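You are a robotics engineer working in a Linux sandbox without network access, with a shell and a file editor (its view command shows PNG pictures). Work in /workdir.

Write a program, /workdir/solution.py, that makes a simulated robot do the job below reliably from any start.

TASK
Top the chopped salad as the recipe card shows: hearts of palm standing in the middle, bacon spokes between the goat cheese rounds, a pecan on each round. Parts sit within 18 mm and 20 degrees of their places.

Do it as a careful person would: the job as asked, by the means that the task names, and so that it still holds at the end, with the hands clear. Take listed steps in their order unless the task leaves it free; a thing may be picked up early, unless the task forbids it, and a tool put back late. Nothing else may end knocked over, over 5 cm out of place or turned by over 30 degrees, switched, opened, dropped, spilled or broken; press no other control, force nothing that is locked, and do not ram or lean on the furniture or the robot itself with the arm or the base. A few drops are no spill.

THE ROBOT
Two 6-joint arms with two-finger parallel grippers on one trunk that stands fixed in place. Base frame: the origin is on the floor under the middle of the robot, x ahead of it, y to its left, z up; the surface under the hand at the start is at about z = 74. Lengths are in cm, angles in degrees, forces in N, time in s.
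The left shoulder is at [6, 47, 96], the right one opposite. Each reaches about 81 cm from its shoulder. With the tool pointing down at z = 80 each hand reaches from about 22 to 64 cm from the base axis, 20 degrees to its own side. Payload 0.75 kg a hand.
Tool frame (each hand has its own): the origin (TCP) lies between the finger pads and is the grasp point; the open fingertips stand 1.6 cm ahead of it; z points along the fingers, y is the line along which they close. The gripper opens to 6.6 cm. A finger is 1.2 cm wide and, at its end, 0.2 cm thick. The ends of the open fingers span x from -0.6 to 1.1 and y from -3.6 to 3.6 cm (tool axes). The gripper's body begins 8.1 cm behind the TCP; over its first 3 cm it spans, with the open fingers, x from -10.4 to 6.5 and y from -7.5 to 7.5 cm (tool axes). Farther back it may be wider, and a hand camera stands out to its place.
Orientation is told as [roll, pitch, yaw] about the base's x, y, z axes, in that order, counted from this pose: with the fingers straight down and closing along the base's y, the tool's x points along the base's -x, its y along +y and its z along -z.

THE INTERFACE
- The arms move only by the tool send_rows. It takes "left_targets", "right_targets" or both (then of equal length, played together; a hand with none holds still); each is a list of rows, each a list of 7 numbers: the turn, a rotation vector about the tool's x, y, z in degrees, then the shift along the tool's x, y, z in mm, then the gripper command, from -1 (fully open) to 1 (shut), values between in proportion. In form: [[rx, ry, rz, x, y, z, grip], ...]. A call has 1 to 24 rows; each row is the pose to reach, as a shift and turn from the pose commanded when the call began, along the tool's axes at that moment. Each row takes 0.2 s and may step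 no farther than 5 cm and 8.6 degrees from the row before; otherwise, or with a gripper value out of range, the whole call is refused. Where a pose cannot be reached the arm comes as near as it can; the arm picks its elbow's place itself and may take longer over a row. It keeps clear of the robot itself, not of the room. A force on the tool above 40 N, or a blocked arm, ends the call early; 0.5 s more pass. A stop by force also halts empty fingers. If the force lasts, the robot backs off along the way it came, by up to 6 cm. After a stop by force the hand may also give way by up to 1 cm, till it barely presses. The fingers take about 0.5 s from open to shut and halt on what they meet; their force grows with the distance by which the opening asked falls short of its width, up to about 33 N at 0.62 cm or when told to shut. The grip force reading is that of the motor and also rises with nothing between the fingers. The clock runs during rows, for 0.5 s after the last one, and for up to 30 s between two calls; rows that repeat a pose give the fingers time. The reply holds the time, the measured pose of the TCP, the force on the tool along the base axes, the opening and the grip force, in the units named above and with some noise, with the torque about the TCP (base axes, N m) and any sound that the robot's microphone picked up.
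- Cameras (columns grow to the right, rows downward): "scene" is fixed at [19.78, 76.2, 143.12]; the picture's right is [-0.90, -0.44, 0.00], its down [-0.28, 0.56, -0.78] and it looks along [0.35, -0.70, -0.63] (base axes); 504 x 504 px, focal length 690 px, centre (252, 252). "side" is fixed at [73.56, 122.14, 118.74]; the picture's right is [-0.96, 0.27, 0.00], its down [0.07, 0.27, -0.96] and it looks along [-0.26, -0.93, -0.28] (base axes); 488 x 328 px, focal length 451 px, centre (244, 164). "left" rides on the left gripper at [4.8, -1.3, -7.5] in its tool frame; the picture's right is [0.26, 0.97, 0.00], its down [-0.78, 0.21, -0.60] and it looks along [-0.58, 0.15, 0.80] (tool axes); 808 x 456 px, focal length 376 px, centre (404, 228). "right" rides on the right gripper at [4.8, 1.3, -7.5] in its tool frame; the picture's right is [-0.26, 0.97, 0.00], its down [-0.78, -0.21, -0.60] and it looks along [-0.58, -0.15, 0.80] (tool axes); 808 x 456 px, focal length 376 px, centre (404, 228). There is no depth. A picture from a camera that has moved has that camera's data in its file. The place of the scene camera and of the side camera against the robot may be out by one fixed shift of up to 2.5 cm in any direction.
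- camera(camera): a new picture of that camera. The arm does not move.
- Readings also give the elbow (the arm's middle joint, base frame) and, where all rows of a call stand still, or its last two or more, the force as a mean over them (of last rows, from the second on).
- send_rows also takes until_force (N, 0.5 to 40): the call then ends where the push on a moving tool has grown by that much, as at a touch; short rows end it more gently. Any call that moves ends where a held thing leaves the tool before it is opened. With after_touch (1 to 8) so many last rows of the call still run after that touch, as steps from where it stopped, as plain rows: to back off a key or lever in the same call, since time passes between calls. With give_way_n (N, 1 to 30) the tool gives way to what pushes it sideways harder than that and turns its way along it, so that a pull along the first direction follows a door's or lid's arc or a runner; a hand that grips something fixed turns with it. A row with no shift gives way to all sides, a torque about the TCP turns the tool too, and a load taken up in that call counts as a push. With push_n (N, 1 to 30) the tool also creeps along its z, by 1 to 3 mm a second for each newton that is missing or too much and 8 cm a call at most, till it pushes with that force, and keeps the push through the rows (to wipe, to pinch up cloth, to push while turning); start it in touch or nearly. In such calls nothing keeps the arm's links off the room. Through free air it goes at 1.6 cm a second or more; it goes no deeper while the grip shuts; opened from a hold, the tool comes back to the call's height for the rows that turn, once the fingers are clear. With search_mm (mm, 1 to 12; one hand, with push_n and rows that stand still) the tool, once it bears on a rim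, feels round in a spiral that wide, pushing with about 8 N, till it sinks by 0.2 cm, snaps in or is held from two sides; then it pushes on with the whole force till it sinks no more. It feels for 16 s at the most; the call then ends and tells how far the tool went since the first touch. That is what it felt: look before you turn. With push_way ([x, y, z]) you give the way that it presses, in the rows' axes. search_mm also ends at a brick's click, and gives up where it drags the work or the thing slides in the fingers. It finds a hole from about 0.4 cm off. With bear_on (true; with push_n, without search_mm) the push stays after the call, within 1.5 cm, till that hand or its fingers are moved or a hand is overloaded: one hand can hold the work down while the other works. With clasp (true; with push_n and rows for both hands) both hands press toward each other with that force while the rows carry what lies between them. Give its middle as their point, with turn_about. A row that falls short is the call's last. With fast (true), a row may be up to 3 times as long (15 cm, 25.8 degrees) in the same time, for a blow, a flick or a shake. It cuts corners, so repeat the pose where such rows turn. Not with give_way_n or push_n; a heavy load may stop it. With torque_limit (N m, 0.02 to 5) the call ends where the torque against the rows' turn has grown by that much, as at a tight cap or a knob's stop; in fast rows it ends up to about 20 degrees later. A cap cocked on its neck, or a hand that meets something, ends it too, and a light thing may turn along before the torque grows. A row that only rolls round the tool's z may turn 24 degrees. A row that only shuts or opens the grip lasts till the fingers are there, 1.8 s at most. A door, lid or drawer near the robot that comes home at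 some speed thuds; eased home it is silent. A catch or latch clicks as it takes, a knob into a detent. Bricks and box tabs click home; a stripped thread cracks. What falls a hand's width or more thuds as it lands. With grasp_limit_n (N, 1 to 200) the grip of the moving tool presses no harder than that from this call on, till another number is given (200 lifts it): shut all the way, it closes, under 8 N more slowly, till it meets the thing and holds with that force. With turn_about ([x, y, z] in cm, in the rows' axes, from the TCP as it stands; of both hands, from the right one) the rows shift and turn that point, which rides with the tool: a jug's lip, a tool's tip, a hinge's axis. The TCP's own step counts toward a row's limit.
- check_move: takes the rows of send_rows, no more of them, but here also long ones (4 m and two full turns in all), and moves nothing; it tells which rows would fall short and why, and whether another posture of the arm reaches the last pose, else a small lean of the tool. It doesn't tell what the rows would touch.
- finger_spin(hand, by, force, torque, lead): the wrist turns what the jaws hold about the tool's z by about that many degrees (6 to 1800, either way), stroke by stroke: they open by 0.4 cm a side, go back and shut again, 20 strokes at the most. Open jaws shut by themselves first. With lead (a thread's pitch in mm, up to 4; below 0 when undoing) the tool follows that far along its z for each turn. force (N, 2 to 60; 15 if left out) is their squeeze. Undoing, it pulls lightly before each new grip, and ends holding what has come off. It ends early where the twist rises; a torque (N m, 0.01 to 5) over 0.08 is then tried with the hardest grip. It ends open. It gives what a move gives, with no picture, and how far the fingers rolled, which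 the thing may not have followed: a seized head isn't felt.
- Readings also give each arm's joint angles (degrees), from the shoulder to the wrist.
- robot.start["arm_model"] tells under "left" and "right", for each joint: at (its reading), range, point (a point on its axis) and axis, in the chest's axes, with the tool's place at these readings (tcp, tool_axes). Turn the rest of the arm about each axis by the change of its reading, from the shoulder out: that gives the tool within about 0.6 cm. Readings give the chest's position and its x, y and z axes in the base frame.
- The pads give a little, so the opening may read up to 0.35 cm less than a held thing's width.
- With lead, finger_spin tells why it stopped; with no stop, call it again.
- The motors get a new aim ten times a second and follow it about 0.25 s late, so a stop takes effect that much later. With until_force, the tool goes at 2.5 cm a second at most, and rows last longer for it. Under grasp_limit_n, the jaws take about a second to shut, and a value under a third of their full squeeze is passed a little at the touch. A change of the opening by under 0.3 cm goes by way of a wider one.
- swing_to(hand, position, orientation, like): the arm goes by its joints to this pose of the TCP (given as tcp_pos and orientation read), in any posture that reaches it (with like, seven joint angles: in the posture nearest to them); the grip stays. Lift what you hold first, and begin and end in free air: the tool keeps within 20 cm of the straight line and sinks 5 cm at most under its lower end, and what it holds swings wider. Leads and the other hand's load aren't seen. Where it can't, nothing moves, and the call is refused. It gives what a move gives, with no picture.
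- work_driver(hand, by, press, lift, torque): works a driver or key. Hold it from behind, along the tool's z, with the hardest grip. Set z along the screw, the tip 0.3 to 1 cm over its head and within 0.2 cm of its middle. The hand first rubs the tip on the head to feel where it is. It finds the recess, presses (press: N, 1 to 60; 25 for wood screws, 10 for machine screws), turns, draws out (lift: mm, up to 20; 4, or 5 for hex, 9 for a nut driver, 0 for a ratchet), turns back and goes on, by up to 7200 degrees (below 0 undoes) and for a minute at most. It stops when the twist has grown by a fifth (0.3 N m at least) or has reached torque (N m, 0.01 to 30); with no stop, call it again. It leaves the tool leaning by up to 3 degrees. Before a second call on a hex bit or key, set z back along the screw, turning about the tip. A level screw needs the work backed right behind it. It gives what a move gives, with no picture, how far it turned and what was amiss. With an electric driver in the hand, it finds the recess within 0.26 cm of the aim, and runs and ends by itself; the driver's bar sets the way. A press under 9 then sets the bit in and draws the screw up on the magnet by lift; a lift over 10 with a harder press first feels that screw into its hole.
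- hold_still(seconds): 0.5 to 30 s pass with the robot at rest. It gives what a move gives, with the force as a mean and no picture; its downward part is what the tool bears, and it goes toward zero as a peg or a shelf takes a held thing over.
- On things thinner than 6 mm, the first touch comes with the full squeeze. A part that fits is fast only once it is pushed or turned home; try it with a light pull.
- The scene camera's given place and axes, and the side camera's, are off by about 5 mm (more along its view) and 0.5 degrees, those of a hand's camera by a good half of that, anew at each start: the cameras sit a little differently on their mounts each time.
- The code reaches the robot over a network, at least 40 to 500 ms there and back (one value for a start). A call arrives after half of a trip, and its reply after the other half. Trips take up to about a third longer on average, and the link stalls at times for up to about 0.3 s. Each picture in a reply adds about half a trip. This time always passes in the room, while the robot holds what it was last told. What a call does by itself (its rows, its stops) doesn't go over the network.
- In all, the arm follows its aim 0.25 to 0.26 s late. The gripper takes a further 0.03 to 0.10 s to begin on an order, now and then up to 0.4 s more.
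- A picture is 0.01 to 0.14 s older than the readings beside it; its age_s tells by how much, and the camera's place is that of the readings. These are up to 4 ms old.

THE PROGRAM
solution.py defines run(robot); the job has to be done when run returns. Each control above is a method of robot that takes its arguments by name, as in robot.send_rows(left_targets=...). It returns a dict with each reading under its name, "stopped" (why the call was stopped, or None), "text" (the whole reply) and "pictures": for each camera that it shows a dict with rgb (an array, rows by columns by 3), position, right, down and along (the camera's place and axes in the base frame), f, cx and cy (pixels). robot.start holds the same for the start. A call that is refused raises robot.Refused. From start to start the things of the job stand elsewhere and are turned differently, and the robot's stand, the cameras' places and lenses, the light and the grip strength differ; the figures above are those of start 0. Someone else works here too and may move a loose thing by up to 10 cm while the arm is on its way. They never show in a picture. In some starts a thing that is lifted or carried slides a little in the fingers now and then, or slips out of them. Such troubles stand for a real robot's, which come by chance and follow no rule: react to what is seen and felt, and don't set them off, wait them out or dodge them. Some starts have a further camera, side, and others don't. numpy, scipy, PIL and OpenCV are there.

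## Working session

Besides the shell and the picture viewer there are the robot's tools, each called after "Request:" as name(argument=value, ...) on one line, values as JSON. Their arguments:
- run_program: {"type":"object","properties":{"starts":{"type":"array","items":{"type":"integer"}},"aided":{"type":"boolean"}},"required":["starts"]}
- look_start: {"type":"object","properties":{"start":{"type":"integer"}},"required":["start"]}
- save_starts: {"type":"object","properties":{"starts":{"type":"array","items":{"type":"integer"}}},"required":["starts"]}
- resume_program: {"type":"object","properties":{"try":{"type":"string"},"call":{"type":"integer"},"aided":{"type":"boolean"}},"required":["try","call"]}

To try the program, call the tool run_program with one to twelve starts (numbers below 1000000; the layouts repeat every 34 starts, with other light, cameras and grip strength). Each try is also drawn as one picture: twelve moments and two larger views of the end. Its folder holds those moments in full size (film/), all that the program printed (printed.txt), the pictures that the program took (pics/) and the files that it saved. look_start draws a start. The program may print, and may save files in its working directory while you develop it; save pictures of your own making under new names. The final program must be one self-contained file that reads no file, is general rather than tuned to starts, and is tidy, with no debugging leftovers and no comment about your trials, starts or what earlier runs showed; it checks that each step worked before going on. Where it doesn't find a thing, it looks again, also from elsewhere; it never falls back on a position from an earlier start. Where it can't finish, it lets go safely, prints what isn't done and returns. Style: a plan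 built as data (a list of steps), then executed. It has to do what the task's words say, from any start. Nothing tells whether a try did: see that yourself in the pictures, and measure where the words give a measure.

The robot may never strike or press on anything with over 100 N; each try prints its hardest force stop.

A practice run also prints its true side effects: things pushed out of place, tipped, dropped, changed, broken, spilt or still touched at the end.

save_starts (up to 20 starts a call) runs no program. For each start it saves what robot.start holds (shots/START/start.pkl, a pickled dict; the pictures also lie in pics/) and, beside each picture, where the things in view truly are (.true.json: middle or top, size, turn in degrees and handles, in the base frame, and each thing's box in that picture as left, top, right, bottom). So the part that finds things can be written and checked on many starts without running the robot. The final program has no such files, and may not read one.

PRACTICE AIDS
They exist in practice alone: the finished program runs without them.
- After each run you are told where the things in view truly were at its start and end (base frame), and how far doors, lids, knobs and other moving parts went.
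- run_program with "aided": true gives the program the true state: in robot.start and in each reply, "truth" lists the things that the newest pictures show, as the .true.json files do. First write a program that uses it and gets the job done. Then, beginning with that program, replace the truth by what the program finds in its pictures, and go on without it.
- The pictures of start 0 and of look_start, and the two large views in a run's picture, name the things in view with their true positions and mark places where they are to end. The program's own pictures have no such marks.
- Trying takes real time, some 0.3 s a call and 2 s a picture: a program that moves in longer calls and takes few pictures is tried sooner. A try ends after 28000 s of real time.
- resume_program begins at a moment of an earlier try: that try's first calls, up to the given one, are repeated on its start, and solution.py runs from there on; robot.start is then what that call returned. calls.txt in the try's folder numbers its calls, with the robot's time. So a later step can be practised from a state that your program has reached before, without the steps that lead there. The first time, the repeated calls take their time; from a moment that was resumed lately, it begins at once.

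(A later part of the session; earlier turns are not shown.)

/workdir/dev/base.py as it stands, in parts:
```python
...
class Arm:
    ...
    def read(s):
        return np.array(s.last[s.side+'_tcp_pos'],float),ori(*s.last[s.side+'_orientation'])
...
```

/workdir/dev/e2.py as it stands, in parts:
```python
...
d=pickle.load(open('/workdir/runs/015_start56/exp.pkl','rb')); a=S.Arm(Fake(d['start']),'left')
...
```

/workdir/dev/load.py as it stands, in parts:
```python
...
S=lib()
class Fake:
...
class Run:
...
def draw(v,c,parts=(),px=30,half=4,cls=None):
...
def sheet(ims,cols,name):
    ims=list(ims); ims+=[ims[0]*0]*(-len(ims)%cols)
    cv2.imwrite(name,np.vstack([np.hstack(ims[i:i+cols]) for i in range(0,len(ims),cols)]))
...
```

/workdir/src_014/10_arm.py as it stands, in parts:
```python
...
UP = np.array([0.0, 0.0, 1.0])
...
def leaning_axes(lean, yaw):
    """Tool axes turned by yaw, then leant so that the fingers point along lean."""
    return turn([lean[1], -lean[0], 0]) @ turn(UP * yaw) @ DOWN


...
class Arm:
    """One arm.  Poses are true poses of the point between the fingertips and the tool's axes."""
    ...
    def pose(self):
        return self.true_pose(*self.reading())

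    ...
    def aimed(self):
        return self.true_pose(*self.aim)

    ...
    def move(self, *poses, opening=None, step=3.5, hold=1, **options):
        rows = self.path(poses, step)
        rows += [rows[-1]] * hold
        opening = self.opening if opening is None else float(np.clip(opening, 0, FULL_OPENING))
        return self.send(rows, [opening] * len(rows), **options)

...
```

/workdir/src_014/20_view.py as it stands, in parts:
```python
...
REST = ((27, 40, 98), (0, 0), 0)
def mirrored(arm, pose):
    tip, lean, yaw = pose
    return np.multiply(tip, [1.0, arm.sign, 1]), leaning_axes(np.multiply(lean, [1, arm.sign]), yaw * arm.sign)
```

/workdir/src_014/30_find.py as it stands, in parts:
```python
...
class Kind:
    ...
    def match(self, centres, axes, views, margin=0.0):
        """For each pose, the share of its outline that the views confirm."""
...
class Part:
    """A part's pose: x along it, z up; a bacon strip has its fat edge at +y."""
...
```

```bash
cd /workdir/dev && cat > e4.py <<'P'
from load import *
from scipy.optimize import least_squares
exec(open('e2.py').read().split('print(len(D)')[0])
Fs=[];prev=0
for n,(p,R),ok in d['aims']:
    if any('reach' in r['text'] for _,r in d['log'][prev:n]): prev=n; continue
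    prev=n; Fs.append(np.array(d['log'][n-1][1]['left_contact_force']))
for mode in ('pinv','three','weighted'):
  def res(z):
    out=[]
    for (s,J,tau,dx,q,_),F in zip(D,Fs):
        o=z[12:18]*s
        e=dx-np.r_[o[:3]+np.cross(np.radians(o[3:]),q-[45,25,90]),np.radians(o[3:])]
        t=-z[:6]*100*(np.linalg.solve(J,e)-np.radians(z[6:12]))
        if mode=='pinv': G=np.linalg.pinv(J[:3].T)@t
        elif mode=='three': G=np.linalg.solve(J[:3,:3].T,t[:3])
        else:
            W=np.diag([1,1,1,z[18],z[18],z[18]]); G=(W@np.linalg.pinv(J.T@W)@t)[:3]
        out.append(G-F)
    return np.r_[np.concatenate(out),z[6:18]*0.05]
  z=least_squares(res,np.r_[80,80,80,10,10,10,np.zeros(12),1],loss='soft_l1',f_scale=1).x
  print(mode,z,res(z)[:3*len(D)].reshape(-1,3).std(0),np.std(Fs,0))
P
python3 e4.py
```

```text
pinv [   17.65    60.8    172.68    35.94   118.04 99831.86     1.42     1.09     0.27    -1.3      0.22    -0.       0.36     0.08     1.13    -0.84    -1.25     0.22     1.  ] [3.06 1.97 1.16] [4.17 2.8  1.12]
three [   18.11    33.13    75.13 -1574.3   2357.88  -417.82     0.42    -0.88     0.62     0.      -0.      -0.      -0.58    -0.34    -0.48     0.1      2.07    -0.66     1.  ] [4.18 2.22 1.31] [4.17 2.8  1.12]
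weighted [ 22.91  81.12  32.01  -4.24 -29.93   0.37   0.21  -0.95  -0.24   0.03   0.21  -9.88  -0.11   0.27  -0.71   0.12   0.56   0.2   -0.58] [3.56 1.66 1.04] [4.17 2.8  1.12]
```

```bash
cd /workdir && cat > dev/exp2.py <<'P'

import pickle
def run(robot):
    arms = [Arm(robot, s) for s in ('left', 'right')]
    for a in arms: a.move((a.aimed[0] + [0, 0, 2], a.aimed[1]), mirrored(a, REST))
    a = arms[1]; out = []
    for spot, lean, yaw in (((60, -46, 75), (0, 0), 0), ((60, -46, 75), (40, 0), 0), ((40, -25, 74), (0, 0), 30), ((36, 0, 74), (20, 20), 40), ((68, -28, 74), (40, 15), 20)):
        axes = leaning_axes(np.array(lean, float), yaw); spot = np.array(spot, float)
        a.move((np.r_[a.aimed[0][:2], 86], a.aimed[1]), (np.r_[spot[:2], 86], axes), opening=3.8)
        a.move((spot + 1.6 * UP, axes), step=2)
        L = []
        def note(tag): L.append((tag, a.aimed[0] - spot, a.pose[0] - spot, a.reply['right_contact_force'], a.reply['right_mean force']))
        note('s')
        for i in range(26):
            a.move((a.aimed[0] - 0.15 * UP, axes), hold=2); note('d')
            if a.support > 13: break
        for i in range(12):
            a.move((a.aimed[0] + 0.15 * UP, axes), hold=2); note('u')
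        out.append((spot, lean, L))
    a.move((np.r_[a.aimed[0][:2], 86], a.aimed[1]), mirrored(a, REST))
    pickle.dump(out, open('exp.pkl', 'wb'))
P
cat src/10_arm.py src/20_view.py dev/exp2.py > solution.py
```

```text
(no output)
```

Request:
run_program(starts=[56], aided=true)

```text
start 56: the program crashed; ended at 12 s after 4 calls; force stops 0; side effects: none; picture: runs/016_start56/film.png
truly, at the start (base frame, cm): salad plate middle [61.7, -9.5, 75.4], turned -91.0 degrees; heart of palm piece middle [44.2, 4.1, 75.3], turned 155.0 degrees; heart of palm piece middle [31.2, 19.7, 75.3], turned -164.0 degrees; heart of palm piece middle [42.0, 23.1, 75.3], turned -7.0 degrees; bacon strip middle [73.4, -44.3, 74.5], turned 119.0 degrees; bacon strip middle [59.0, -36.5, 75.5], turned -147.0 degrees; bacon strip middle [39.1, -47.5, 74.5], turned -106.0 degrees; goat cheese round middle [69.7, 23.7, 74.8], turned -57.0 degrees; goat cheese round middle [59.7, 20.6, 75.8], turned -33.0 degrees; goat cheese round middle [60.0, 11.3, 75.8], turned 3.0 degrees; candied pecan middle [51.3, -30.2, 75.5], turned -84.0 degrees; candied pecan middle [52.4, -41.1, 75.5], turned -2.0 degrees; candied pecan middle [52.5, -50.3, 75.5], turned -111.0 degrees; white prep board middle [57.1, -40.8, 74.5], turned -87.0 degrees; maple prep board middle [56.0, 18.5, 74.5], turned -90.0 degrees
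truly, at the end (base frame, cm): salad plate middle [61.7, -9.5, 75.4], turned -91.0 degrees; heart of palm piece middle [44.2, 4.1, 75.3], turned 155.0 degrees; heart of palm piece middle [31.2, 19.7, 75.3], turned -164.0 degrees; heart of palm piece middle [42.0, 23.1, 75.3], turned -7.0 degrees; bacon strip middle [73.4, -44.3, 74.5], turned 119.0 degrees; bacon strip middle [59.0, -36.5, 75.5], turned -147.0 degrees; bacon strip middle [39.1, -47.5, 74.5], turned -106.0 degrees; goat cheese round middle [69.7, 23.7, 74.8], turned -57.0 degrees; goat cheese round middle [59.7, 20.6, 75.8], turned -33.0 degrees; goat cheese round middle [60.0, 11.3, 75.8], turned 3.0 degrees; candied pecan middle [51.3, -30.2, 75.5], turned -84.0 degrees; candied pecan middle [52.4, -41.1, 75.5], turned -2.0 degrees; candied pecan middle [52.5, -50.3, 75.5], turned -111.0 degrees; white prep board middle [57.1, -40.8, 74.5], turned -87.0 degrees; dip dish middle [87.5, -48.0, 75.5], turned -90.0 degrees; recipe card middle [87.9, -13.7, 87.3], turned -91.0 degrees
Traceback (most recent call last):
  File "solution.py", line 503, in run
    note('s')
    ~~~~^^^^^
  File "solution.py", line 502, in note
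    def note(tag): L.append((tag, a.aimed[0] - spot, a.pose[0] - spot, a.reply['right_contact_force'], a.reply['right_mean force']))
                                                                                                       ~~~~~~~^^^^^^^^^^^^^^^^^^^^
KeyError: 'right_mean force'
```

```bash
cd /workdir && python3 - <<'P'
import pickle,numpy as np
for spot,lean,L in pickle.load(open('runs/016_start56/exp.pkl','rb')):
    print('==',spot,lean)
    k=max(i for i,l in enumerate(L) if l[0]=='d')
    for t,aim,p,F,Fm in L[max(k-8,0):k+10]: print(t,'%.2f | %.2f %.2f %.2f |'%(aim[2],*p),*Fm)
P
```

```text
Traceback (most recent call last):
  File "<stdin>", line 2, in <module>
FileNotFoundError: [Errno 2] No such file or directory: 'runs/016_start56/exp.pkl'
```

```bash
cd /workdir && sed -i "s/a.reply\['right_mean force'\]/a.reply.get('right_mean force', a.reply['right_contact_force'])/" dev/exp2.py && cat src/10_arm.py src/20_view.py dev/exp2.py > solution.py
```

```text
(no output)
```

Request:
run_program(starts=[56], aided=true)

```text
start 56: the program ran to its end; ended at 286 s after 191 calls; force stops 0; side effects: none; picture: runs/017_start56/film.png
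truly, at the start (base frame, cm): salad plate middle [61.7, -9.5, 75.4], turned -91.0 degrees; heart of palm piece middle [44.2, 4.1, 75.3], turned 155.0 degrees; heart of palm piece middle [31.2, 19.7, 75.3], turned -164.0 degrees; heart of palm piece middle [42.0, 23.1, 75.3], turned -7.0 degrees; bacon strip middle [73.4, -44.3, 74.5], turned 119.0 degrees; bacon strip middle [59.0, -36.5, 75.5], turned -147.0 degrees; bacon strip middle [39.1, -47.5, 74.5], turned -106.0 degrees; goat cheese round middle [69.7, 23.7, 74.8], turned -57.0 degrees; goat cheese round middle [59.7, 20.6, 75.8], turned -33.0 degrees; goat cheese round middle [60.0, 11.3, 75.8], turned 3.0 degrees; candied pecan middle [51.3, -30.2, 75.5], turned -84.0 degrees; candied pecan middle [52.4, -41.1, 75.5], turned -2.0 degrees; candied pecan middle [52.5, -50.3, 75.5], turned -111.0 degrees; white prep board middle [57.1, -40.8, 74.5], turned -87.0 degrees; maple prep board middle [56.0, 18.5, 74.5], turned -90.0 degrees
truly, at the end (base frame, cm): salad plate middle [61.7, -9.5, 75.4], turned -91.0 degrees; heart of palm piece middle [44.2, 4.1, 75.3], turned 155.0 degrees; heart of palm piece middle [31.2, 19.7, 75.3], turned -164.0 degrees; heart of palm piece middle [42.0, 23.1, 75.3], turned -7.0 degrees; bacon strip middle [73.4, -44.3, 74.5], turned 119.0 degrees; bacon strip middle [59.3, -36.5, 75.5], turned -147.0 degrees; bacon strip middle [39.1, -47.5, 74.5], turned -106.0 degrees; goat cheese round middle [69.7, 23.7, 74.8], turned -57.0 degrees; goat cheese round middle [59.7, 20.6, 75.8], turned -33.0 degrees; goat cheese round middle [60.0, 11.3, 75.8], turned 3.0 degrees; candied pecan middle [51.7, -30.2, 75.5], turned -84.0 degrees; candied pecan middle [52.8, -41.1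, 75.5], turned -2.0 degrees; candied pecan middle [52.9, -50.3, 75.5], turned -110.0 degrees; white prep board middle [57.5, -40.8, 74.5], turned -87.0 degrees; maple prep board middle [56.0, 18.5, 74.5], turned -90.0 degrees
```

```bash
cd /workdir && python3 - <<'P'
import pickle,numpy as np
for spot,lean,L in pickle.load(open('runs/017_start56/exp.pkl','rb')):
    print('==',spot,lean)
    k=max(i for i,l in enumerate(L) if l[0]=='d')
    for t,aim,p,F,Fm in L[max(k-8,0):k+10]: print(t,'%.2f | %.2f %.2f %.2f |'%(aim[2],*p),*Fm)
P
```

```text
== [ 60. -46.  75.] (0, 0)
d 0.10 | -0.02 0.14 0.42 | 0.18 0.18 1.69
d -0.05 | -0.06 0.11 0.24 | -0.22 -0.28 1.81
d -0.20 | -0.07 0.12 0.05 | -0.53 -0.22 1.76
d -0.35 | -0.06 0.12 0.02 | -0.59 -0.48 3.82
d -0.50 | -0.06 0.11 0.00 | -2.83 -0.1 7.03
d -0.65 | -0.03 0.11 -0.02 | -3.81 0.11 8.68
d -0.80 | -0.01 0.11 -0.03 | -5.79 0.12 10.47
d -0.95 | 0.01 0.11 -0.03 | -7.48 -0.04 11.93
d -1.10 | 0.04 0.10 -0.04 | -6.22 0.28 14.0
u -0.95 | 0.06 0.11 -0.04 | -5.3 0.1 13.8
u -0.80 | 0.06 0.11 -0.03 | -4.91 -0.09 12.3
u -0.65 | 0.07 0.11 -0.02 | -3.97 -0.01 10.15
u -0.50 | 0.07 0.11 -0.01 | -2.9 0.27 8.77
u -0.35 | 0.07 0.12 -0.01 | -1.45 0.14 6.7
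u -0.20 | 0.05 0.12 0.00 | -0.68 -0.27 5.73
u -0.05 | 0.04 0.12 0.01 | 0.49 -0.25 4.22
u 0.10 | 0.02 0.10 0.02 | 2.4 -0.16 3.05
u 0.25 | -0.05 0.13 0.03 | 2.3 0.26 1.64
== [ 60. -46.  75.] (40, 0)
d -0.80 | -0.38 0.07 0.94 | -2.41 -0.02 2.05
d -0.95 | -0.43 0.11 0.79 | -2.34 -0.04 2.33
d -1.10 | -0.41 0.11 0.70 | -3.23 -0.55 3.46
d -1.25 | -0.38 0.10 0.69 | -4.73 -0.31 5.18
d -1.40 | -0.29 0.10 0.68 | -4.28 -0.4 6.03
d -1.55 | -0.24 0.10 0.66 | -6.63 -0.56 8.44
d -1.70 | -0.14 0.07 0.65 | -7.65 -0.48 11.01
d -1.85 | -0.08 0.09 0.65 | -7.51 -0.67 11.75
d -2.00 | 0.01 0.06 0.64 | -8.52 -0.38 13.93
u -1.85 | 0.03 0.05 0.65 | -7.77 -0.55 12.64
u -1.70 | 0.04 0.06 0.66 | -6.07 -1.01 10.14
u -1.55 | 0.05 0.05 0.66 | -4.46 -0.05 8.96
u -1.40 | 0.04 0.05 0.67 | -1.67 0.27 7.06
u -1.25 | 0.04 0.04 0.68 | 0.14 0.3 4.91
u -1.10 | 0.01 0.03 0.67 | 2.6 0.27 3.39
u -0.95 | 0.00 0.03 0.68 | 3.28 0.77 2.53
u -0.80 | -0.05 0.03 0.68 | 4.04 0.58 0.49
u -0.65 | -0.10 0.02 0.68 | 4.0 0.51 -0.01
== [ 40. -25.  74.] (0, 0)
d -1.10 | -0.24 -0.33 1.29 | -0.47 -0.62 1.92
d -1.25 | -0.25 -0.36 1.14 | -0.25 -0.3 2.27
d -1.40 | -0.27 -0.35 1.05 | -0.67 -0.81 2.14
d -1.55 | -0.26 -0.35 0.90 | -0.54 -0.13 1.65
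d -1.70 | -0.27 -0.36 0.73 | -0.22 -0.67 1.9
d -1.85 | -0.27 -0.36 0.59 | -0.61 -0.34 2.06
d -2.00 | -0.29 -0.38 0.47 | -0.61 -0.16 1.57
d -2.15 | -0.28 -0.37 0.28 | -0.16 -0.34 2.14
d -2.30 | -0.29 -0.35 0.16 | -0.25 -0.59 1.98
u -2.15 | -0.30 -0.35 0.15 | 0.04 -0.26 0.86
u -2.00 | -0.31 -0.36 0.14 | -0.08 0.04 0.66
u -1.85 | -0.40 -0.44 0.17 | -0.8 -0.35 -0.35
u -1.70 | -0.44 -0.46 0.18 | 0.18 0.04 -1.07
u -1.55 | -0.46 -0.47 0.19 | 0.76 0.42 -1.74
u -1.40 | -0.54 -0.52 0.19 | 1.63 1.31 -2.4
u -1.25 | -0.62 -0.59 0.21 | 2.19 1.27 -3.35
u -1.10 | -0.67 -0.61 0.28 | 2.29 1.38 -3.73
u -0.95 | -0.63 -0.56 0.51 | 2.74 1.53 -3.18
== [36.  0. 74.] (20, 20)
d -1.10 | -0.36 -0.68 1.37 | -0.49 -1.41 1.8
d -1.25 | -0.35 -0.61 1.25 | -0.63 -0.39 2.26
d -1.40 | -0.38 -0.65 1.09 | -0.49 -1.24 1.95
d -1.55 | -0.38 -0.62 0.98 | -0.19 -0.53 2.15
d -1.70 | -0.38 -0.65 0.83 | -0.78 -1.03 2.11
d -1.85 | -0.38 -0.66 0.67 | -0.59 -0.7 2.01
d -2.00 | -0.38 -0.66 0.60 | -1.54 -2.06 4.54
d -2.15 | -0.37 -0.64 0.59 | -3.15 -4.11 7.67
d -2.30 | -0.37 -0.64 0.59 | -4.48 -6.08 10.43
u -2.15 | -0.37 -0.63 0.59 | -4.97 -6.78 11.06
u -2.00 | -0.37 -0.64 0.59 | -4.49 -5.9 9.29
u -1.85 | -0.38 -0.64 0.59 | -3.51 -4.71 7.24
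u -1.70 | -0.39 -0.66 0.59 | -1.21 -2.22 4.83
u -1.55 | -0.39 -0.66 0.60 | -0.05 -0.73 1.92
u -1.40 | -0.40 -0.68 0.60 | 1.19 1.2 0.17
u -1.25 | -0.41 -0.70 0.60 | 1.41 2.28 -0.43
u -1.10 | -0.46 -0.74 0.60 | 2.35 3.6 -1.08
u -0.95 | -0.49 -0.81 0.59 | 1.48 1.99 -0.89
== [ 68. -28.  74.] (40, 15)
d -0.80 | -0.61 -0.14 0.88 | -4.2 -0.48 2.79
d -0.95 | -0.62 -0.15 0.67 | -5.92 -1.04 4.06
d -1.10 | -0.59 -0.14 0.66 | -6.11 -1.19 5.08
d -1.25 | -0.46 -0.13 0.62 | -8.69 -2.09 7.51
d -1.40 | -0.43 -0.13 0.62 | -9.82 -2.53 8.47
d -1.55 | -0.38 -0.07 0.65 | -9.22 -1.93 9.37
d -1.70 | -0.34 -0.07 0.64 | -12.44 -3.02 11.16
d -1.85 | -0.29 -0.07 0.64 | -10.62 -2.12 11.34
d -2.00 | -0.26 -0.07 0.63 | -15.27 -3.54 15.23
u -1.85 | -0.24 -0.07 0.64 | -10.64 -2.84 11.67
u -1.70 | -0.24 -0.07 0.64 | -10.14 -2.9 10.84
u -1.55 | -0.24 -0.06 0.63 | -9.38 -2.98 9.85
u -1.40 | -0.25 -0.06 0.63 | -7.31 -2.03 9.2
u -1.25 | -0.25 -0.05 0.64 | -5.36 -1.48 6.77
u -1.10 | -0.26 -0.05 0.64 | -2.25 -0.8 5.05
u -0.95 | -0.27 -0.04 0.65 | 0.35 -0.11 2.97
u -0.80 | -0.28 -0.04 0.66 | 2.85 0.59 1.25
u -0.65 | -0.29 -0.05 0.64 | 4.52 1.2 0.36
```

```bash
cd /workdir && python3 - <<'P'
import pickle,numpy as np
np.set_printoptions(precision=2,suppress=True)
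for spot,lean,L in pickle.load(open('runs/017_start56/exp.pkl','rb')):
    print('==',spot,lean,len(L))
    for t,aim,p,F,Fm in L[:3]+L[-3:]: print(t,aim,p,aim-p,*Fm)
P
ls runs/017_start56; head -5 runs/017_start56/printed.txt
```

```text
== [ 60. -46.  75.] (0, 0) 31
s [0.  0.  1.6] [0.06 0.12 1.98] [-0.06 -0.12 -0.38] 0.8 -0.4 2.4
d [0.   0.   1.45] [-0.    0.1   1.72] [ 0.   -0.1  -0.27] 0.15 0.25 1.9
d [0.  0.  1.3] [-0.    0.11  1.57] [ 0.   -0.11 -0.27] -0.68 0.04 1.62
u [0.  0.  0.4] [-0.1   0.13  0.03] [ 0.1  -0.13  0.37] 3.18 0.02 0.51
u [0.   0.   0.55] [-0.24  0.11  0.05] [ 0.24 -0.11  0.5 ] -0.91 -0.04 -0.11
u [0.  0.  0.7] [-0.27  0.12  0.06] [ 0.27 -0.12  0.64] 0.16 0.41 -0.58
== [ 60. -46.  75.] (40, 0) 37
s [0.  0.  1.6] [ 0.05 -0.02  3.52] [-0.05  0.02 -1.92] 0.7 1.4 2.1
d [0.   0.   1.45] [-0.01 -0.    3.38] [ 0.01  0.   -1.93] 0.45 0.47 1.45
d [0.  0.  1.3] [ 0.02 -0.03  3.23] [-0.02  0.03 -1.93] 0.79 0.85 1.61
u [ 0.   0.  -0.5] [-0.17 -0.01  0.7 ] [ 0.17  0.01 -1.2 ] 3.32 0.36 -0.88
u [ 0.    0.   -0.35] [-0.2  -0.01  0.7 ] [ 0.2   0.01 -1.05] 4.96 0.39 -2.11
u [ 0.   0.  -0.2] [-0.31 -0.06  0.68] [ 0.31  0.06 -0.88] 3.9 0.09 -2.7
== [ 40. -25.  74.] (0, 0) 39
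s [0.  0.  1.6] [-0.09 -0.39  4.12] [ 0.09  0.39 -2.52] 1.2 0.5 2.6
d [0.   0.   1.45] [-0.12 -0.39  3.98] [ 0.12  0.39 -2.53] 0.95 0.6 1.91
d [0.  0.  1.3] [-0.21 -0.34  3.76] [ 0.21  0.34 -2.46] -0.57 -0.2 1.49
u [ 0.   0.  -0.8] [-0.68 -0.59  0.58] [ 0.68  0.59 -1.38] 2.05 1.05 -3.62
u [ 0.    0.   -0.65] [-0.66 -0.58  0.75] [ 0.66  0.58 -1.4 ] 2.57 1.64 -3.74
u [ 0.   0.  -0.5] [-0.68 -0.59  0.85] [ 0.68  0.59 -1.35] 2.52 1.65 -3.57
== [36.  0. 74.] (20, 20) 39
s [0.  0.  1.6] [-0.29 -0.4   4.28] [ 0.29  0.4  -2.68] 0.8 0.8 2.2
d [0.   0.   1.45] [-0.34 -0.46  4.15] [ 0.34  0.46 -2.7 ] 0.81 0.99 1.89
d [0.  0.  1.3] [-0.31 -0.46  3.96] [ 0.31  0.46 -2.66] 0.48 0.66 1.73
u [ 0.   0.  -0.8] [-0.51 -0.85  0.59] [ 0.51  0.85 -1.39] 1.6 3.38 -2.34
u [ 0.    0.   -0.65] [-0.52 -0.95  0.57] [ 0.52  0.95 -1.22] 1.89 3.33 -2.56
u [ 0.   0.  -0.5] [-0.59 -1.    0.59] [ 0.59  1.   -1.09] 2.15 3.94 -3.87
== [ 68. -28.  74.] (40, 15) 37
s [0.  0.  1.6] [-0.2  -0.17  3.65] [ 0.2   0.17 -2.05] 0.5 -0.3 1.5
d [0.   0.   1.45] [-0.27 -0.17  3.42] [ 0.27  0.17 -1.97] 0.09 -0.09 2.17
d [0.  0.  1.3] [-0.31 -0.18  3.12] [ 0.31  0.18 -1.82] -0.83 -0.36 2.02
u [ 0.   0.  -0.5] [-0.34 -0.05  0.64] [ 0.34  0.05 -1.14] 2.88 0.57 0.63
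u [ 0.    0.   -0.35] [-0.37 -0.07  0.66] [ 0.37  0.07 -1.01] 5.09 0.86 -0.77
u [ 0.   0.  -0.2] [-0.39 -0.06  0.66] [ 0.39  0.06 -0.86] 5.92 1.02 -1.59
calls.txt
exp.pkl
film
film.png
pics
printed.txt
solution.py
```

View /workdir/start0/pics/000_side.png

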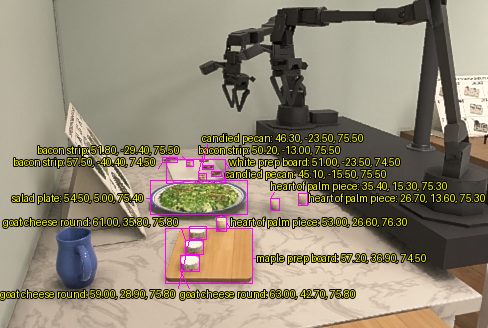

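View /workdir/dev/e3.png

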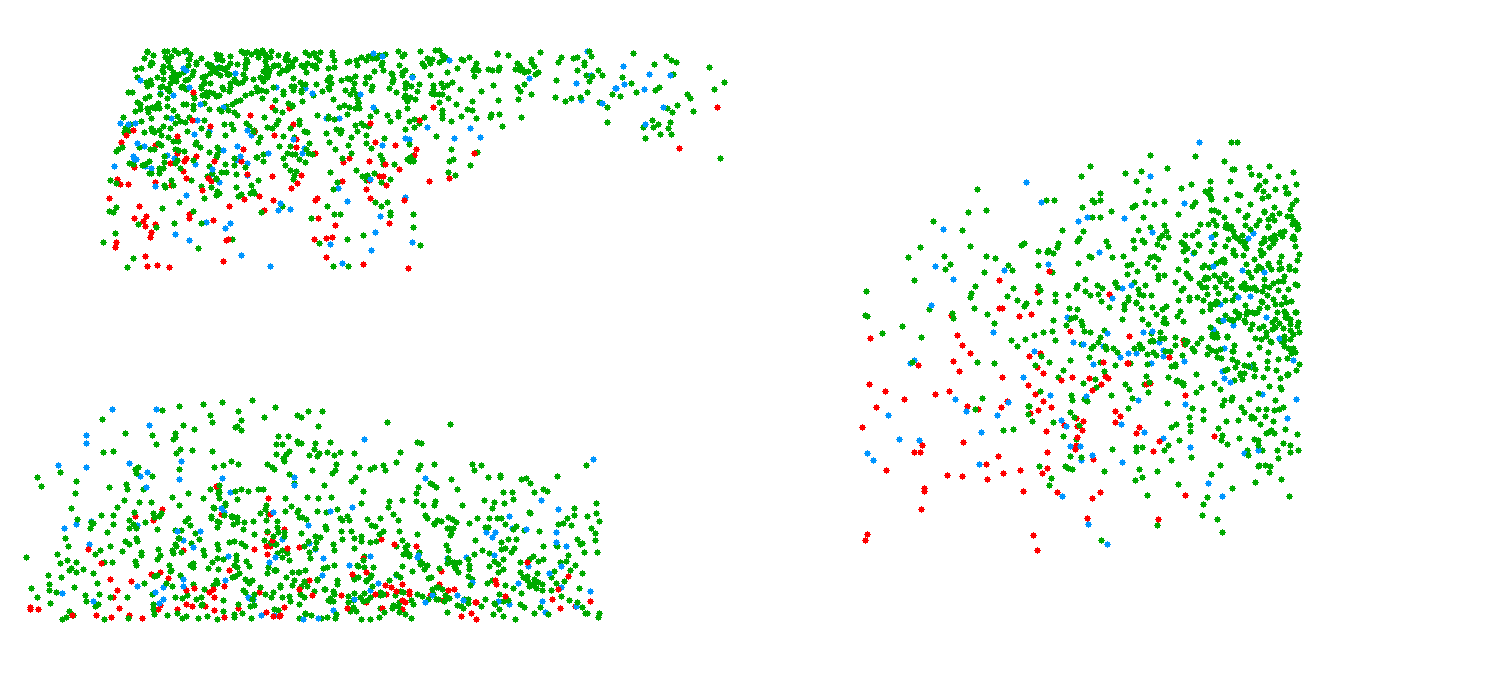

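```bash
cd /workdir/dev && cat > e5.py <<'P'
from load import *
import re
from scipy.optimize import minimize
d=pickle.load(open('/workdir/runs/015_start56/exp.pkl','rb')); a=S.Arm(Fake(d['start']),'left')
R=[(tip,ax,'body' in t,t) for tip,ax,t in d['checks'] if 'every' in t or 'body' in t]
T=np.array([r[0] for r in R]); A=np.array([r[1] for r in R]); Y=np.array([r[2] for r in R])
def depth(P,X0,Z0):
    W=T[:,None]+P@A.transpose(0,2,1); dx=W[...,0]-X0; dz=W[...,2]-Z0
    return np.where((dx>0)&(dz>0),np.hypot(dx,dz),np.maximum(dx,dz))
def loss(z):
    P=z[2:].reshape(-1,4); m=(depth(P[:,:3],z[0],z[1])-P[:,3]).min(1)
    return np.logaddexp(0,np.where(Y,m,-m)/0.4).clip(0,6).sum()+0.3*(z[0]-19)**2+0.01*(P[:,3]**2).sum()
z=np.r_[19,84, -12,0,-14,1, -2,6,-10,1, -2,-6,-10,1, 6,-1,-10,2, 0,0,-19,3]
best=None
for k in range(6):
    r=minimize(loss,z+np.random.default_rng(k).normal(size=len(z))*1.0*(k>0),method='Powell',options=dict(maxiter=15))
    r=minimize(loss,r.x,method='BFGS')
    P=r.x[2:].reshape(-1,4); m=(depth(P[:,:3],r.x[0],r.x[1])-P[:,3]); 
    print(round(r.fun,1),r.x[:2],P.tolist() and np.round(P,1).tolist(),'miss',((m.min(1)>0)&Y).sum(),'false',((m.min(1)<0)&~Y).sum(),np.bincount(m.argmin(1)[Y]))
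    if best is None or r.fun<best.fun: best=r
r=best;P=r.x[2:].reshape(-1,4); m=(depth(P[:,:3],r.x[0],r.x[1])-P[:,3]).min(1)
for i in np.nonzero((m>0)==Y)[0][:20]: print(Y[i],m[i].round(1),T[i],A[i][:,0],A[i][:,2],R[i][3][75:105])
P
OMP_NUM_THREADS=1 python3 e5.py
```

```text
38.0 [17.89 83.75] [[-8.3, 0.4, -13.7, 2.4], [2.9, 7.9, -6.1, -1.4], [0.1, -1.9, -7.2, 3.4], [-0.3, -1.5, -11.1, 4.6], [2.8, 4.9, -15.1, 1.0]] miss 7 false 3 [32 14 19 34  4]
35.0 [17.35 82.71] [[-8.3, 0.3, -13.4, 3.2], [0.3, 2.1, -8.5, 4.5], [-0.2, -2.4, -6.9, 4.0], [-0.3, -3.4, -10.7, 4.0], [3.3, 5.2, -14.5, 1.4]] miss 5 false 4 [32 23 19 25  4]
33.2 [17.65 82.57] [[-8.0, 0.4, -13.2, 3.3], [0.9, 3.3, -5.2, 2.3], [0.2, -4.9, -10.4, 2.6], [-0.3, -2.2, -6.7, 4.0], [0.4, 2.2, -11.4, 4.6]] miss 4 false 2 [33  9 16 23 22]
34.2 [17.53 82.8 ] [[-8.2, 0.4, -13.4, 3.1], [0.3, 1.6, -8.0, 4.4], [0.3, -4.5, -10.7, 2.9], [-0.3, -2.2, -7.0, 4.0], [0.1, 4.3, -13.8, 3.8]] miss 6 false 3 [33 20 19 22  9]
37.7 [16.67 82.24] [[-8.8, 0.2, -13.4, 3.6], [-1.5, 13.5, -6.1, -2.2], [-0.3, -2.3, -8.9, 5.7], [0.5, 1.6, -9.5, 5.3], [4.2, 5.5, -14.8, 1.4]] miss 7 false 6 [32  6 43 18  4]
42.1 [17.01 82.64] [[-7.7, -0.5, -13.3, 3.9], [0.3, 2.5, -8.4, 4.5], [-0.3, -2.4, -8.0, 4.8], [3.9, -3.6, -11.1, 1.5], [3.7, 5.4, -14.8, 1.3]] miss 9 false 6 [35 22 31 11  4]
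False -0.4 [25.12 39.18 78.87] [-0.65 -0.29 -0.7 ] [ 0.29  0.76 -0.58] 
True 0.0 [32.51  2.74 75.77] [0.93 0.06 0.37] [ 0.37 -0.29 -0.88] dy; short by 0.4 cm and 3.0 de
True 1.2 [23.32 46.96 79.38] [-0.97  0.07 -0.25] [ 0.16 -0.6  -0.78] dy; short by 2.2 cm and 3.0 de
True 0.2 [ 23.03 -21.21  83.14] [ 0.14  0.76 -0.64] [ 0.46 -0.62 -0.64] dy; short by 0.5 cm and 1.0 de
False -0.0 [23.29 40.62 74.86] [-0.02  0.97 -0.25] [-0.07 -0.25 -0.97] 
True 0.0 [25.36  3.12 79.43] [-0.6   0.77 -0.2 ] [ 0.44  0.12 -0.89] dy; short by 0.6 cm and 1.0 de
```

```bash
cd /workdir/dev && cat > e6.py <<'P'
exec(open('e5.py').read().split('def depth')[0])
from itertools import product
for name,extra in (('body',[]),('handle',[[-11.5,0,-13],[-10.5,2.5,-16],[-10.5,-2.5,-16]]),('rear',[[x,y,-16] for x,y in ((-11,2.5),(-11,-2.5),(4,6),(4,-6))])):
  P=np.array(list(S.BODY_POINTS)+extra+list(S.FINGER_POINTS[-4:]+[0,3.3,0])+list((S.FINGER_POINTS[-4:]+[0,3.3,0])*[1,-1,1]))
  W=T[:,None]+P@A.transpose(0,2,1)
  for X0,Z0,X1 in ((19,99,19),(19,84,15),(19,85,15),(19.5,85,15),(20,85,15),(19,85,12)):
    ok=(W[...,0]>np.where(W[...,2]<Z0,X0,X1)).all(1)
    print(name,X0,Z0,X1,'miss',(ok&Y).sum(),'false',(~ok&~Y).sum())
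P
python3 e6.py
```

```text
body 19 99 19 miss 2 false 436
body 19 84 15 miss 2 false 255
body 19 85 15 miss 2 false 278
body 19.5 85 15 miss 1 false 297
body 20 85 15 miss 1 false 323
body 19 85 12 miss 2 false 215
handle 19 99 19 miss 0 false 446
handle 19 84 15 miss 0 false 262
handle 19 85 15 miss 0 false 284
handle 19.5 85 15 miss 0 false 307
handle 20 85 15 miss 0 false 332
handle 19 85 12 miss 0 false 220
rear 19 99 19 miss 0 false 465
rear 19 84 15 miss 1 false 270
rear 19 85 15 miss 0 false 296
rear 19.5 85 15 miss 0 false 316
rear 20 85 15 miss 0 false 339
rear 19 85 12 miss 0 false 232
```

```bash
cd /workdir && grep -B5 -A3 'WAY OUT' runs/014_start1/trace.txt | grep -E 'PICK|hold|WAY|placed' | tr -s ' ' | cut -c1-150; grep -B5 -A3 'WAY OUT' runs/014_start8/trace.txt | grep -E 'PICK|hold|WAY|placed' | tr -s ' ' | cut -c1-150; cat dev/p1.py; grep -A14 'plate' runs/014_start1/trace.txt | head -1
```

```text
 309.3 PICK call 138 right cost 8.0 b[ 56.35 -31.97 75.43] t0 y82 q0.95 => b[60.25 4. 77.3 ] t0 y59 q0.00
 341.2 hold w 2.12 shift [ 0.16 -0.02 -0.15] turn [ 0. 0. -0.01]
 341.2 WAY OUT
 361.0 placed True b[32.77 1.52 74.52] t0 y91 q0.98 err [-27.48 -2.48 -2.78] TRUE[32.2 1.9 74.5] t0 y91
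 581.3 PICK call 257 right cost 4.0 g[33.11 9.13 74.78] t0 y-2 q0.52 => g[63.6 -1.8 77.6] t0 y0 q0.00
 606.1 hold w 3.65 shift [-1.37 -0.02 -0.21] turn [-0. 0. -1.11]
 606.1 WAY OUT
 631.0 placed True g[32.08 -0.46 74.66] t0 y4 q0.49 err [-31.52 1.34 -2.94] TRUE[31.5 0.1 74.8] t0 y-6
 631.0 PICK call 279 right cost 4.7 g[32.08 -0.46 74.66] t0 y4 q0.49 => g[63.6 -1.8 77.6] t0 y0 q0.00
 656.1 hold w 3.68 shift [-0.22 0.04 0.02] turn [0. 0. 2.85]
 656.1 WAY OUT
 673.6 placed True g[32.72 9.03 74.73] t0 y3 q0.51 err [-30.88 10.83 -2.87] TRUE[32. 9.5 74.8] t0 y-41
 673.6 PICK call 300 right cost 4.9 g[32.72 9.03 74.73] t0 y3 q0.51 => g[63.6 -1.8 77.6] t0 y0 q0.00
 699.1 hold w 3.74 shift [-1.31 0.01 -0.31] turn [ 0. 0. -1.47]
 699.1 WAY OUT
 719.2 placed True g[31.96 -0.34 74.75] t0 y5 q0.47 err [-31.64 1.46 -2.85] TRUE[31.5 0. 74.8] t0 y-105
 719.2 PICK call 320 right cost 5.1 g[31.96 -0.34 74.75] t0 y5 q0.47 => g[63.6 -1.8 77.6] t0 y0 q0.00
 746.4 hold w 3.66 shift [-1.38 -0.05 -0.19] turn [-0. 0. 1.65]
 746.4 WAY OUT
 766.8 placed False g[33. 0. 74.8] t0 y0 q0.00 err [-30.6 1.8 -2.8] TRUE[31.2 -0.2 74.8] t0 y178
 282.1 PICK call 124 right cost 5.8 b[ 39.61 -48.92 74.46] t0 y-121 q0.96 => b[59.42 4.05 77.3 ] t0 y28 q0.00
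 327.0 hold w 2.11 shift [-0.06 -0.03 -0.31] turn [ 0. -0. 0.12]
 327.0 WAY OUT
 346.5 placed True b[ 37.43 -26.14 74.55] t0 y-30 q0.98 err [-21.99 -30.18 -2.75] TRUE[ 38. -26.1 74.5] t0 y-30
from load import *
globals().update({k:v for k,v in S.__dict__.items() if not k.startswith('__')})
import json,glob
np.set_printoptions(precision=1,suppress=True,linewidth=200)
K={'h':PALM,'g':CHEESE,'b':BACON,'c':PECAN}
def truth_scene(s):
    d=pickle.load(open(f'/workdir/shots/{s}/start.pkl','rb')); th={}
    for f in glob.glob(f'/workdir/shots/{s}/pics/*.true.json'):
        for t in json.load(open(f))['things']: th[(t['name'],tuple(t['centre']))]=t
    T=list(th.values()); pl=[t for t in T if t['name']=='salad plate'][0]
    B=[t for t in T if 'board' in t['name']]
    boards=[np.array(t['centre'])+np.array(list(product((-1,1),repeat=3)))*BOARD_HALF@turn(UP*t['yaw']).T for t in B]
    sc=Scene(np.r_[pl['centre'][:2],SALAD_TOP],turn(UP*(pl['yaw']+90))); sc.boards=boards
    for t in T:
        if t['size'][0]>7: continue
        c=np.array(t['centre']); R=turn(UP*t['yaw'])
        if t['tilt']>80: R=R@turn([0,90,0])
        elif t['tilt']:
            b=min(B,key=lambda b:norm(b['centre']-c)); Rb=turn(UP*b['yaw']); l=(c-b['centre'])@Rb
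            i=np.argmax((abs(l)-BOARD_HALF)[:2]); out=Rb[:,i]*np.sign(l[i])
            R=turn(np.cross(UP,out)*t['tilt'])@R
        k=K[t['name'][0]]
        if t['tilt']: c[2]=74+k.depth(R)
        sc.parts.append(Part(k,c,R))
    return [Arm(Fake(d),k) for k in('left','right')],sc
STEPS=[(PALM,2.15,(0,120,240),0),(BACON,6.67,(60,180,300),0),(CHEESE,6.7,(0,120,240),0),(PECAN,6.7,(0,120,240),1.6)]
if __name__=='__main__':
  for s in eval(sys.argv[1]):
    arms,sc=truth_scene(s); out=[]; t0=time.time()
    for kind,r,angs,h in STEPS:
        goals=[Part(kind,sc.middle+sc.axes@heading(a)*r+UP*(h+kind.half[2]),sc.axes@turn(UP*a)) for a in angs]
        goals.sort(key=lambda g:-min(norm(g.centre-a.shoulder) for a in arms))
        loose=sc.of(kind); o=kind.name[0]+':'
        for g in goals:
            if not loose: o+=' ?'; continue
            for n in range(4):
                c=plan_carry(arms,sc,loose,g)
                if c is None: o+=' FAIL%s'%[tuple(int(z) for z in (*p.centre[:2],p.tilt)) for p in loose]; sc.parts.append(g); break
                o+=' '+c.arm.side[0]+'%.0f'%c.cost+('' if c.goal is g else '>')
                sc.parts.remove(c.part); loose.remove(c.part); sc.parts.append(c.goal)
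                if c.goal is g: break
                loose.append(c.goal)
        out.append(o)
    print(s,' | '.join(out),'%.0fs'%(time.time()-t0),flush=True)
  86.4 plate [56.9 -1.8 76.8] 0 
```

```bash
cd /workdir/dev && cat > h1.py <<'P'
from load import *
ims=[]
for name in sys.argv[2:]:
    r=Run(name)
    for e in r.events:
        if e['tag']=='hold' and e['kind'][0] in sys.argv[1]:
            v=r[e['view']]; kind={k.name:k for k in S.KINDS}[e['kind']]; ps=[]
            for h in (e['nominal'],e['seen']):
                ax=v.tool@h[1][0].T; ps.append(S.Part(kind,v.tip-ax@h[0][0],ax))
            im=draw(v,ps[0].centre,ps,px=32,half=4)
            q=[kind.match(p.centre[None],p.axes[None],[v])[0] for p in ps]
            cv2.putText(im,'%s %d q%.2f %.2f'%(name[9:],v.call,*q),(3,14),0,0.5,(0,255,0),1); cv2.putText(im,str(np.round((ps[1].centre-ps[0].centre)@v.tool,1)),(3,32),0,0.5,(0,255,0),1); ims.append(im)
sheet(ims[:24],6,'h1.png')
P
OMP_NUM_THREADS=1 python3 h1.py g 014_start1 014_start56 014_start5 014_start8
```

```text
(no output)
```

View /workdir/dev/h1.png

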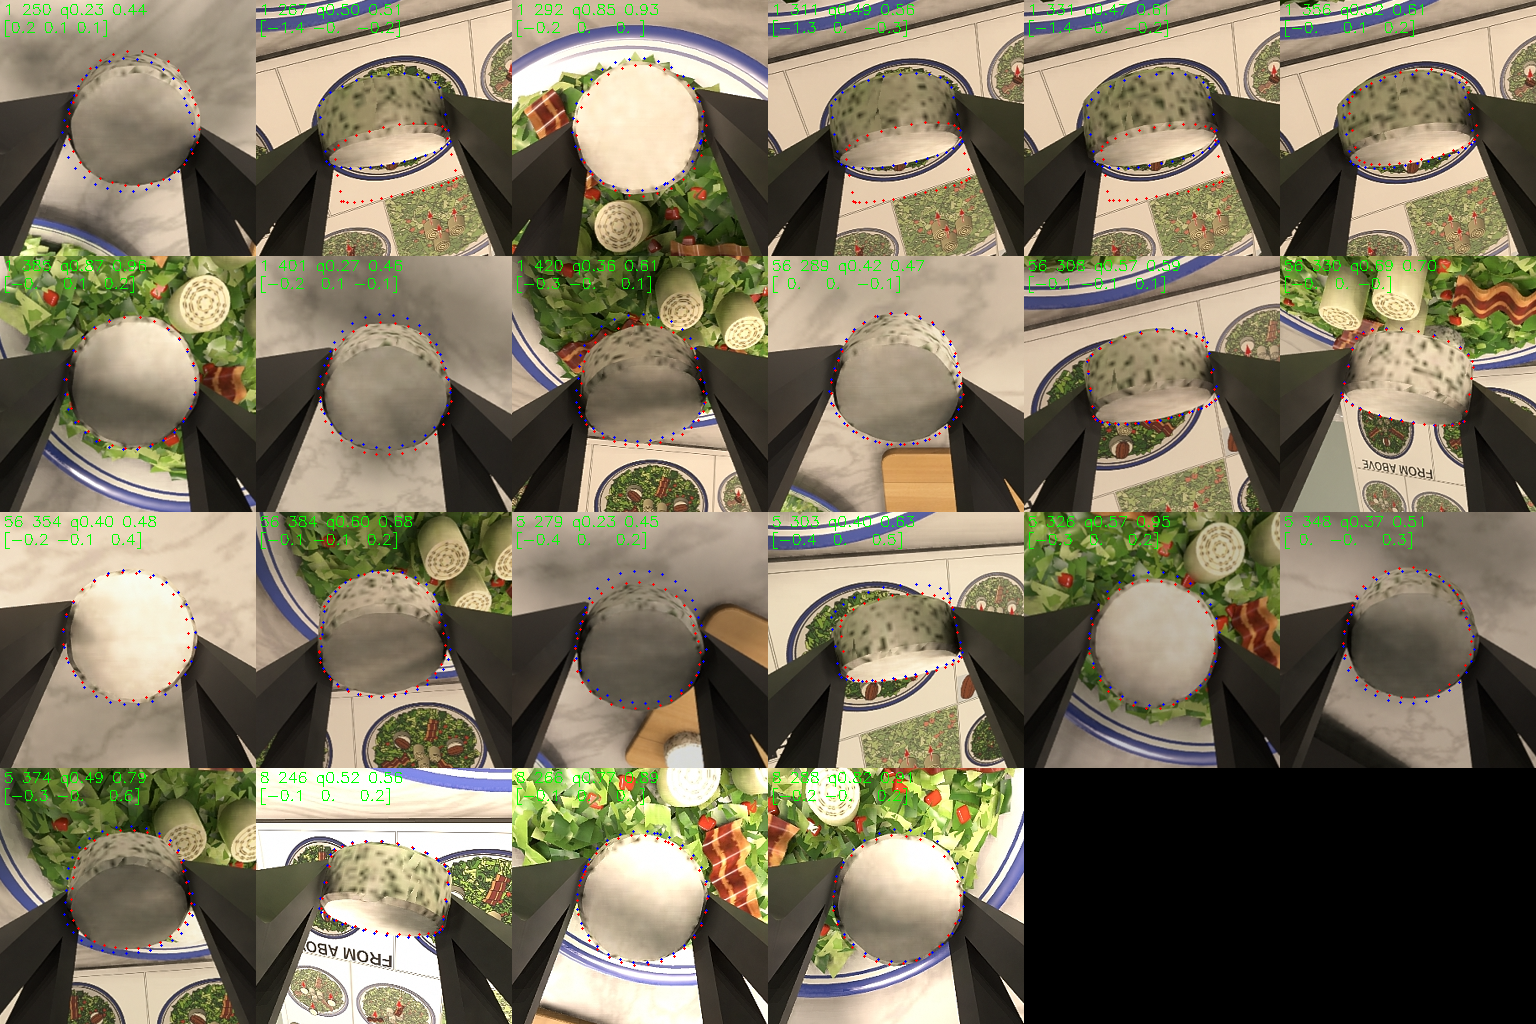

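```bash
cd /workdir/dev && cat > f1.py <<'P'
import pickle,glob,numpy as np,sys
np.set_printoptions(precision=1,suppress=True,linewidth=200)
for p in sorted(glob.glob('/workdir/runs/01[34]*/log.pkl')):
    d=pickle.load(open(p,'rb')); out=[]
    if 'calls' not in d: continue
    for s in('left','right'):
        P=np.array([r[s+'_tcp_pos'] for n,r in d['calls']]); F=np.array([r[s+'_contact_force'] for n,r in d['calls']])
        mv=np.r_[0,np.linalg.norm(np.diff(P,axis=0),axis=1)]>0.1; dn=np.r_[0,np.diff(P[:,2])]<-0.3
        z=F[mv&dn&(P[:,2]>77.5)&(P[:,2]<84)&~((P[:,0]>45)&(abs(P[:,1])<20)&(P[:,2]<81))][:,2]; out.append((len(z),np.percentile(z,[50,90,100])))
    print(p.split('/')[3],out)
P
python3 f1.py
```

```text
013_start0 [(41, array([1.4, 2.4, 3.2])), (13, array([1.5, 2.4, 2.5]))]
013_start12 [(27, array([1.5, 2.5, 3.5])), (24, array([1.6, 2.4, 2.6]))]
013_start3 [(26, array([1.6, 2.4, 2.9])), (18, array([1.6, 2.2, 2.7]))]
013_start5 [(8, array([1.5, 1.9, 2.5])), (46, array([3. , 4.9, 5.4]))]
013_start7 [(15, array([1. , 2.3, 2.4])), (20, array([1.8, 2.2, 3.4]))]
013_start8 [(21, array([1.6, 2.1, 2.5])), (18, array([1.8, 2.5, 2.7]))]
014_start1 [(17, array([1.5, 2.2, 2.8])), (31, array([1.5, 2.2, 2.5]))]
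014_start12 [(25, array([1.5, 2.3, 2.7])), (16, array([1.4, 2.3, 3. ]))]
014_start5 [(16, array([1.7, 2.5, 3.2])), (27, array([1.5, 2.3, 2.7]))]
014_start56 [(9, array([1.2, 2.1, 2.2])), (39, array([2. , 2.4, 3.9]))]
014_start65 [(28, array([1.5, 2.4, 2.7])), (14, array([1.8, 2.7, 2.9]))]
014_start8 [(19, array([2. , 2.5, 2.8])), (17, array([1.4, 2.6, 3.3]))]
```

```bash
cd /workdir/dev && python3 - <<'P'
import pickle,numpy as np
d=pickle.load(open('/workdir/runs/013_start5/log.pkl','rb')); s='right'; prev=None; k=0
for n,r in d['calls']:
    p=np.array(r[s+'_tcp_pos'])
    if prev is not None and p[2]-prev[2]<-0.3 and 77.5<p[2]<84 and not(p[0]>45 and abs(p[1])<20 and p[2]<81):
        k+=1
        if k%2: print(n,p,r[s+'_contact_force'],r[s+'_orientation'],r[s+'_width'])
    prev=p
P
```

```text
47 [30.55 15.1  79.77] [-0.3, -3.6, 4.3] [-8.3, -50.7, 77.0] 6.57
51 [33.81 21.58 77.56] [-2.7, -10.6, 3.0] [-9.7, -51.9, 74.9] 4.21
114 [32.76  8.09 82.75] [-3.4, -7.2, 0.1] [3.3, 20.4, -67.0] 6.58
136 [32.36  8.17 82.29] [-4.7, -8.0, 1.8] [3.4, 20.3, -65.6] 6.58
158 [32.73  8.24 82.82] [-2.6, -3.8, 1.8] [3.4, 20.6, -62.4] 6.58
180 [32.37  8.06 82.9 ] [-3.6, -6.8, 0.7] [3.5, 20.9, -72.5] 6.58
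202 [32.35  8.59 82.61] [-4.0, -7.2, 0.0] [3.2, 20.5, -71.7] 6.58
215 [32.62  8.69 78.73] [-2.9, -4.1, 1.1] [3.5, 20.9, -73.2] 4.15
238 [ 60.5  -29.59  79.12] [-2.1, 0.0, 1.2] [-6.7, -42.7, 78.7] 6.57
248 [60.82  0.78 81.15] [3.3, 2.5, -1.3] [-12.9, -39.2, 72.2] 2.12
265 [ 61.34 -10.24  82.32] [1.7, 1.1, 2.0] [22.8, -0.4, -52.7] 2.11
289 [51.28 -3.39 82.17] [1.2, 1.5, 2.6] [-1.7, -25.7, 6.3] 2.14
345 [25.32  9.73 82.29] [-1.1, -9.2, 3.9] [-5.8, -45.7, 13.3] 6.61
377 [25.12  9.68 82.3 ] [-0.8, -8.8, 4.8] [-5.6, -45.7, 11.7] 6.58
409 [25.28  8.1  82.33] [-0.3, -7.8, 5.0] [-5.8, -45.9, 26.1] 6.6
441 [24.69  8.75 82.25] [-2.0, -8.1, 4.8] [-6.7, -45.5, 19.6] 6.59
473 [25.23  9.65 82.32] [-1.1, -6.9, 3.9] [-5.8, -45.8, 11.6] 6.58
505 [25.42  9.19 82.28] [-1.7, -8.1, 4.5] [-5.5, -45.7, 16.4] 6.6
537 [25.21  8.41 82.3 ] [-1.3, -5.4, 2.8] [-5.7, -45.6, 23.5] 6.57
569 [25.05  9.15 82.3 ] [-0.5, -8.4, 5.4] [-6.1, -45.7, 15.5] 6.59
601 [25.11  9.52 82.32] [-0.3, -2.0, 3.8] [-5.3, -45.9, 14.4] 6.6
633 [25.03  9.7  82.3 ] [-1.5, -7.5, 5.4] [-5.8, -45.8, 13.5] 6.6
665 [25.06  9.24 82.26] [-0.5, -8.7, 4.3] [-6.0, -45.4, 17.2] 6.62
```

```bash
cd /workdir/dev && cat > f2.py <<'P'
import pickle,glob,numpy as np,sys
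np.set_printoptions(precision=1,suppress=True,linewidth=200)
Z=[];T=[]
for p in sorted(glob.glob('/workdir/runs/01[34]*/log.pkl')):
    d=pickle.load(open(p,'rb'))
    for s,sh in(('left',[6,47,96]),('right',[6,-47,96])):
        P=np.array([r[s+'_tcp_pos'] for n,r in d['calls']]); F=np.array([r[s+'_contact_force'] for n,r in d['calls']])
        o=P-sh; o/=np.linalg.norm(o,axis=1,keepdims=True); t=np.array([0,0,1])-o*o[:,2:]; t/=t[:,2:]
        mv=np.r_[0,np.linalg.norm(np.diff(P,axis=0),axis=1)]>0.1
        m=mv&(P[:,2]>77.5)&(P[:,2]<84)&~((P[:,0]>45)&(abs(P[:,1])<20)&(P[:,2]<81))
        Z+=list(F[m,2]); T+=list((F*t).sum(1)[m])
print(len(Z),np.percentile(Z,[0,1,50,90,99,100]),np.percentile(T,[0,1,50,90,99,100]))
for spot,lean,L in pickle.load(open('/workdir/runs/017_start56/exp.pkl','rb')):
    o=spot+[0,0,1.6]-[6,-47,96]; o/=np.linalg.norm(o); t=np.array([0,0,1])-o*o[2]; t/=t[2]
    k=max(i for i,l in enumerate(L) if l[0]=='d')
    print(np.array([l[4]@t for l in L[k-8:]]))
P
python3 f2.py
```

```text
959 [-5.4 -4.4  0.9  2.4  4.7  5.4] [-4.7 -3.9 -0.   2.4  3.4  4.5]
[ 1.8  1.7  1.6  3.6  6.   7.3  8.4  9.2 11.8 11.9 10.5  8.7  7.7  6.2  5.5  4.4  3.9  2.5  1.7 -0.4 -0.5]
[ 1.2  1.5  2.3  3.5  4.5  6.1  8.3  9.  10.9  9.8  8.   7.4  6.5  5.   4.3  3.7  1.9  1.4  0.3 -0.3 -1.3]
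[ 1.6  2.1  1.6  1.4  1.6  1.7  1.3  2.   1.7  0.8  0.6 -0.8 -1.  -1.3 -1.4 -2.1 -2.4 -1.6 -2.5 -2.2 -2.1]
[ 1.3  2.   1.5  1.9  1.6  1.7  3.6  5.8  7.7  8.   6.6  5.1  3.9  1.7  0.8  0.6  0.5  0.  -1.  -1.2 -2.2]
[ 1.5  2.2  3.1  4.7  5.3  6.4  7.1  8.  10.3  8.2  7.5  6.8  6.8  5.   4.3  3.1  2.2  1.8  1.5  0.8  0.3]
```

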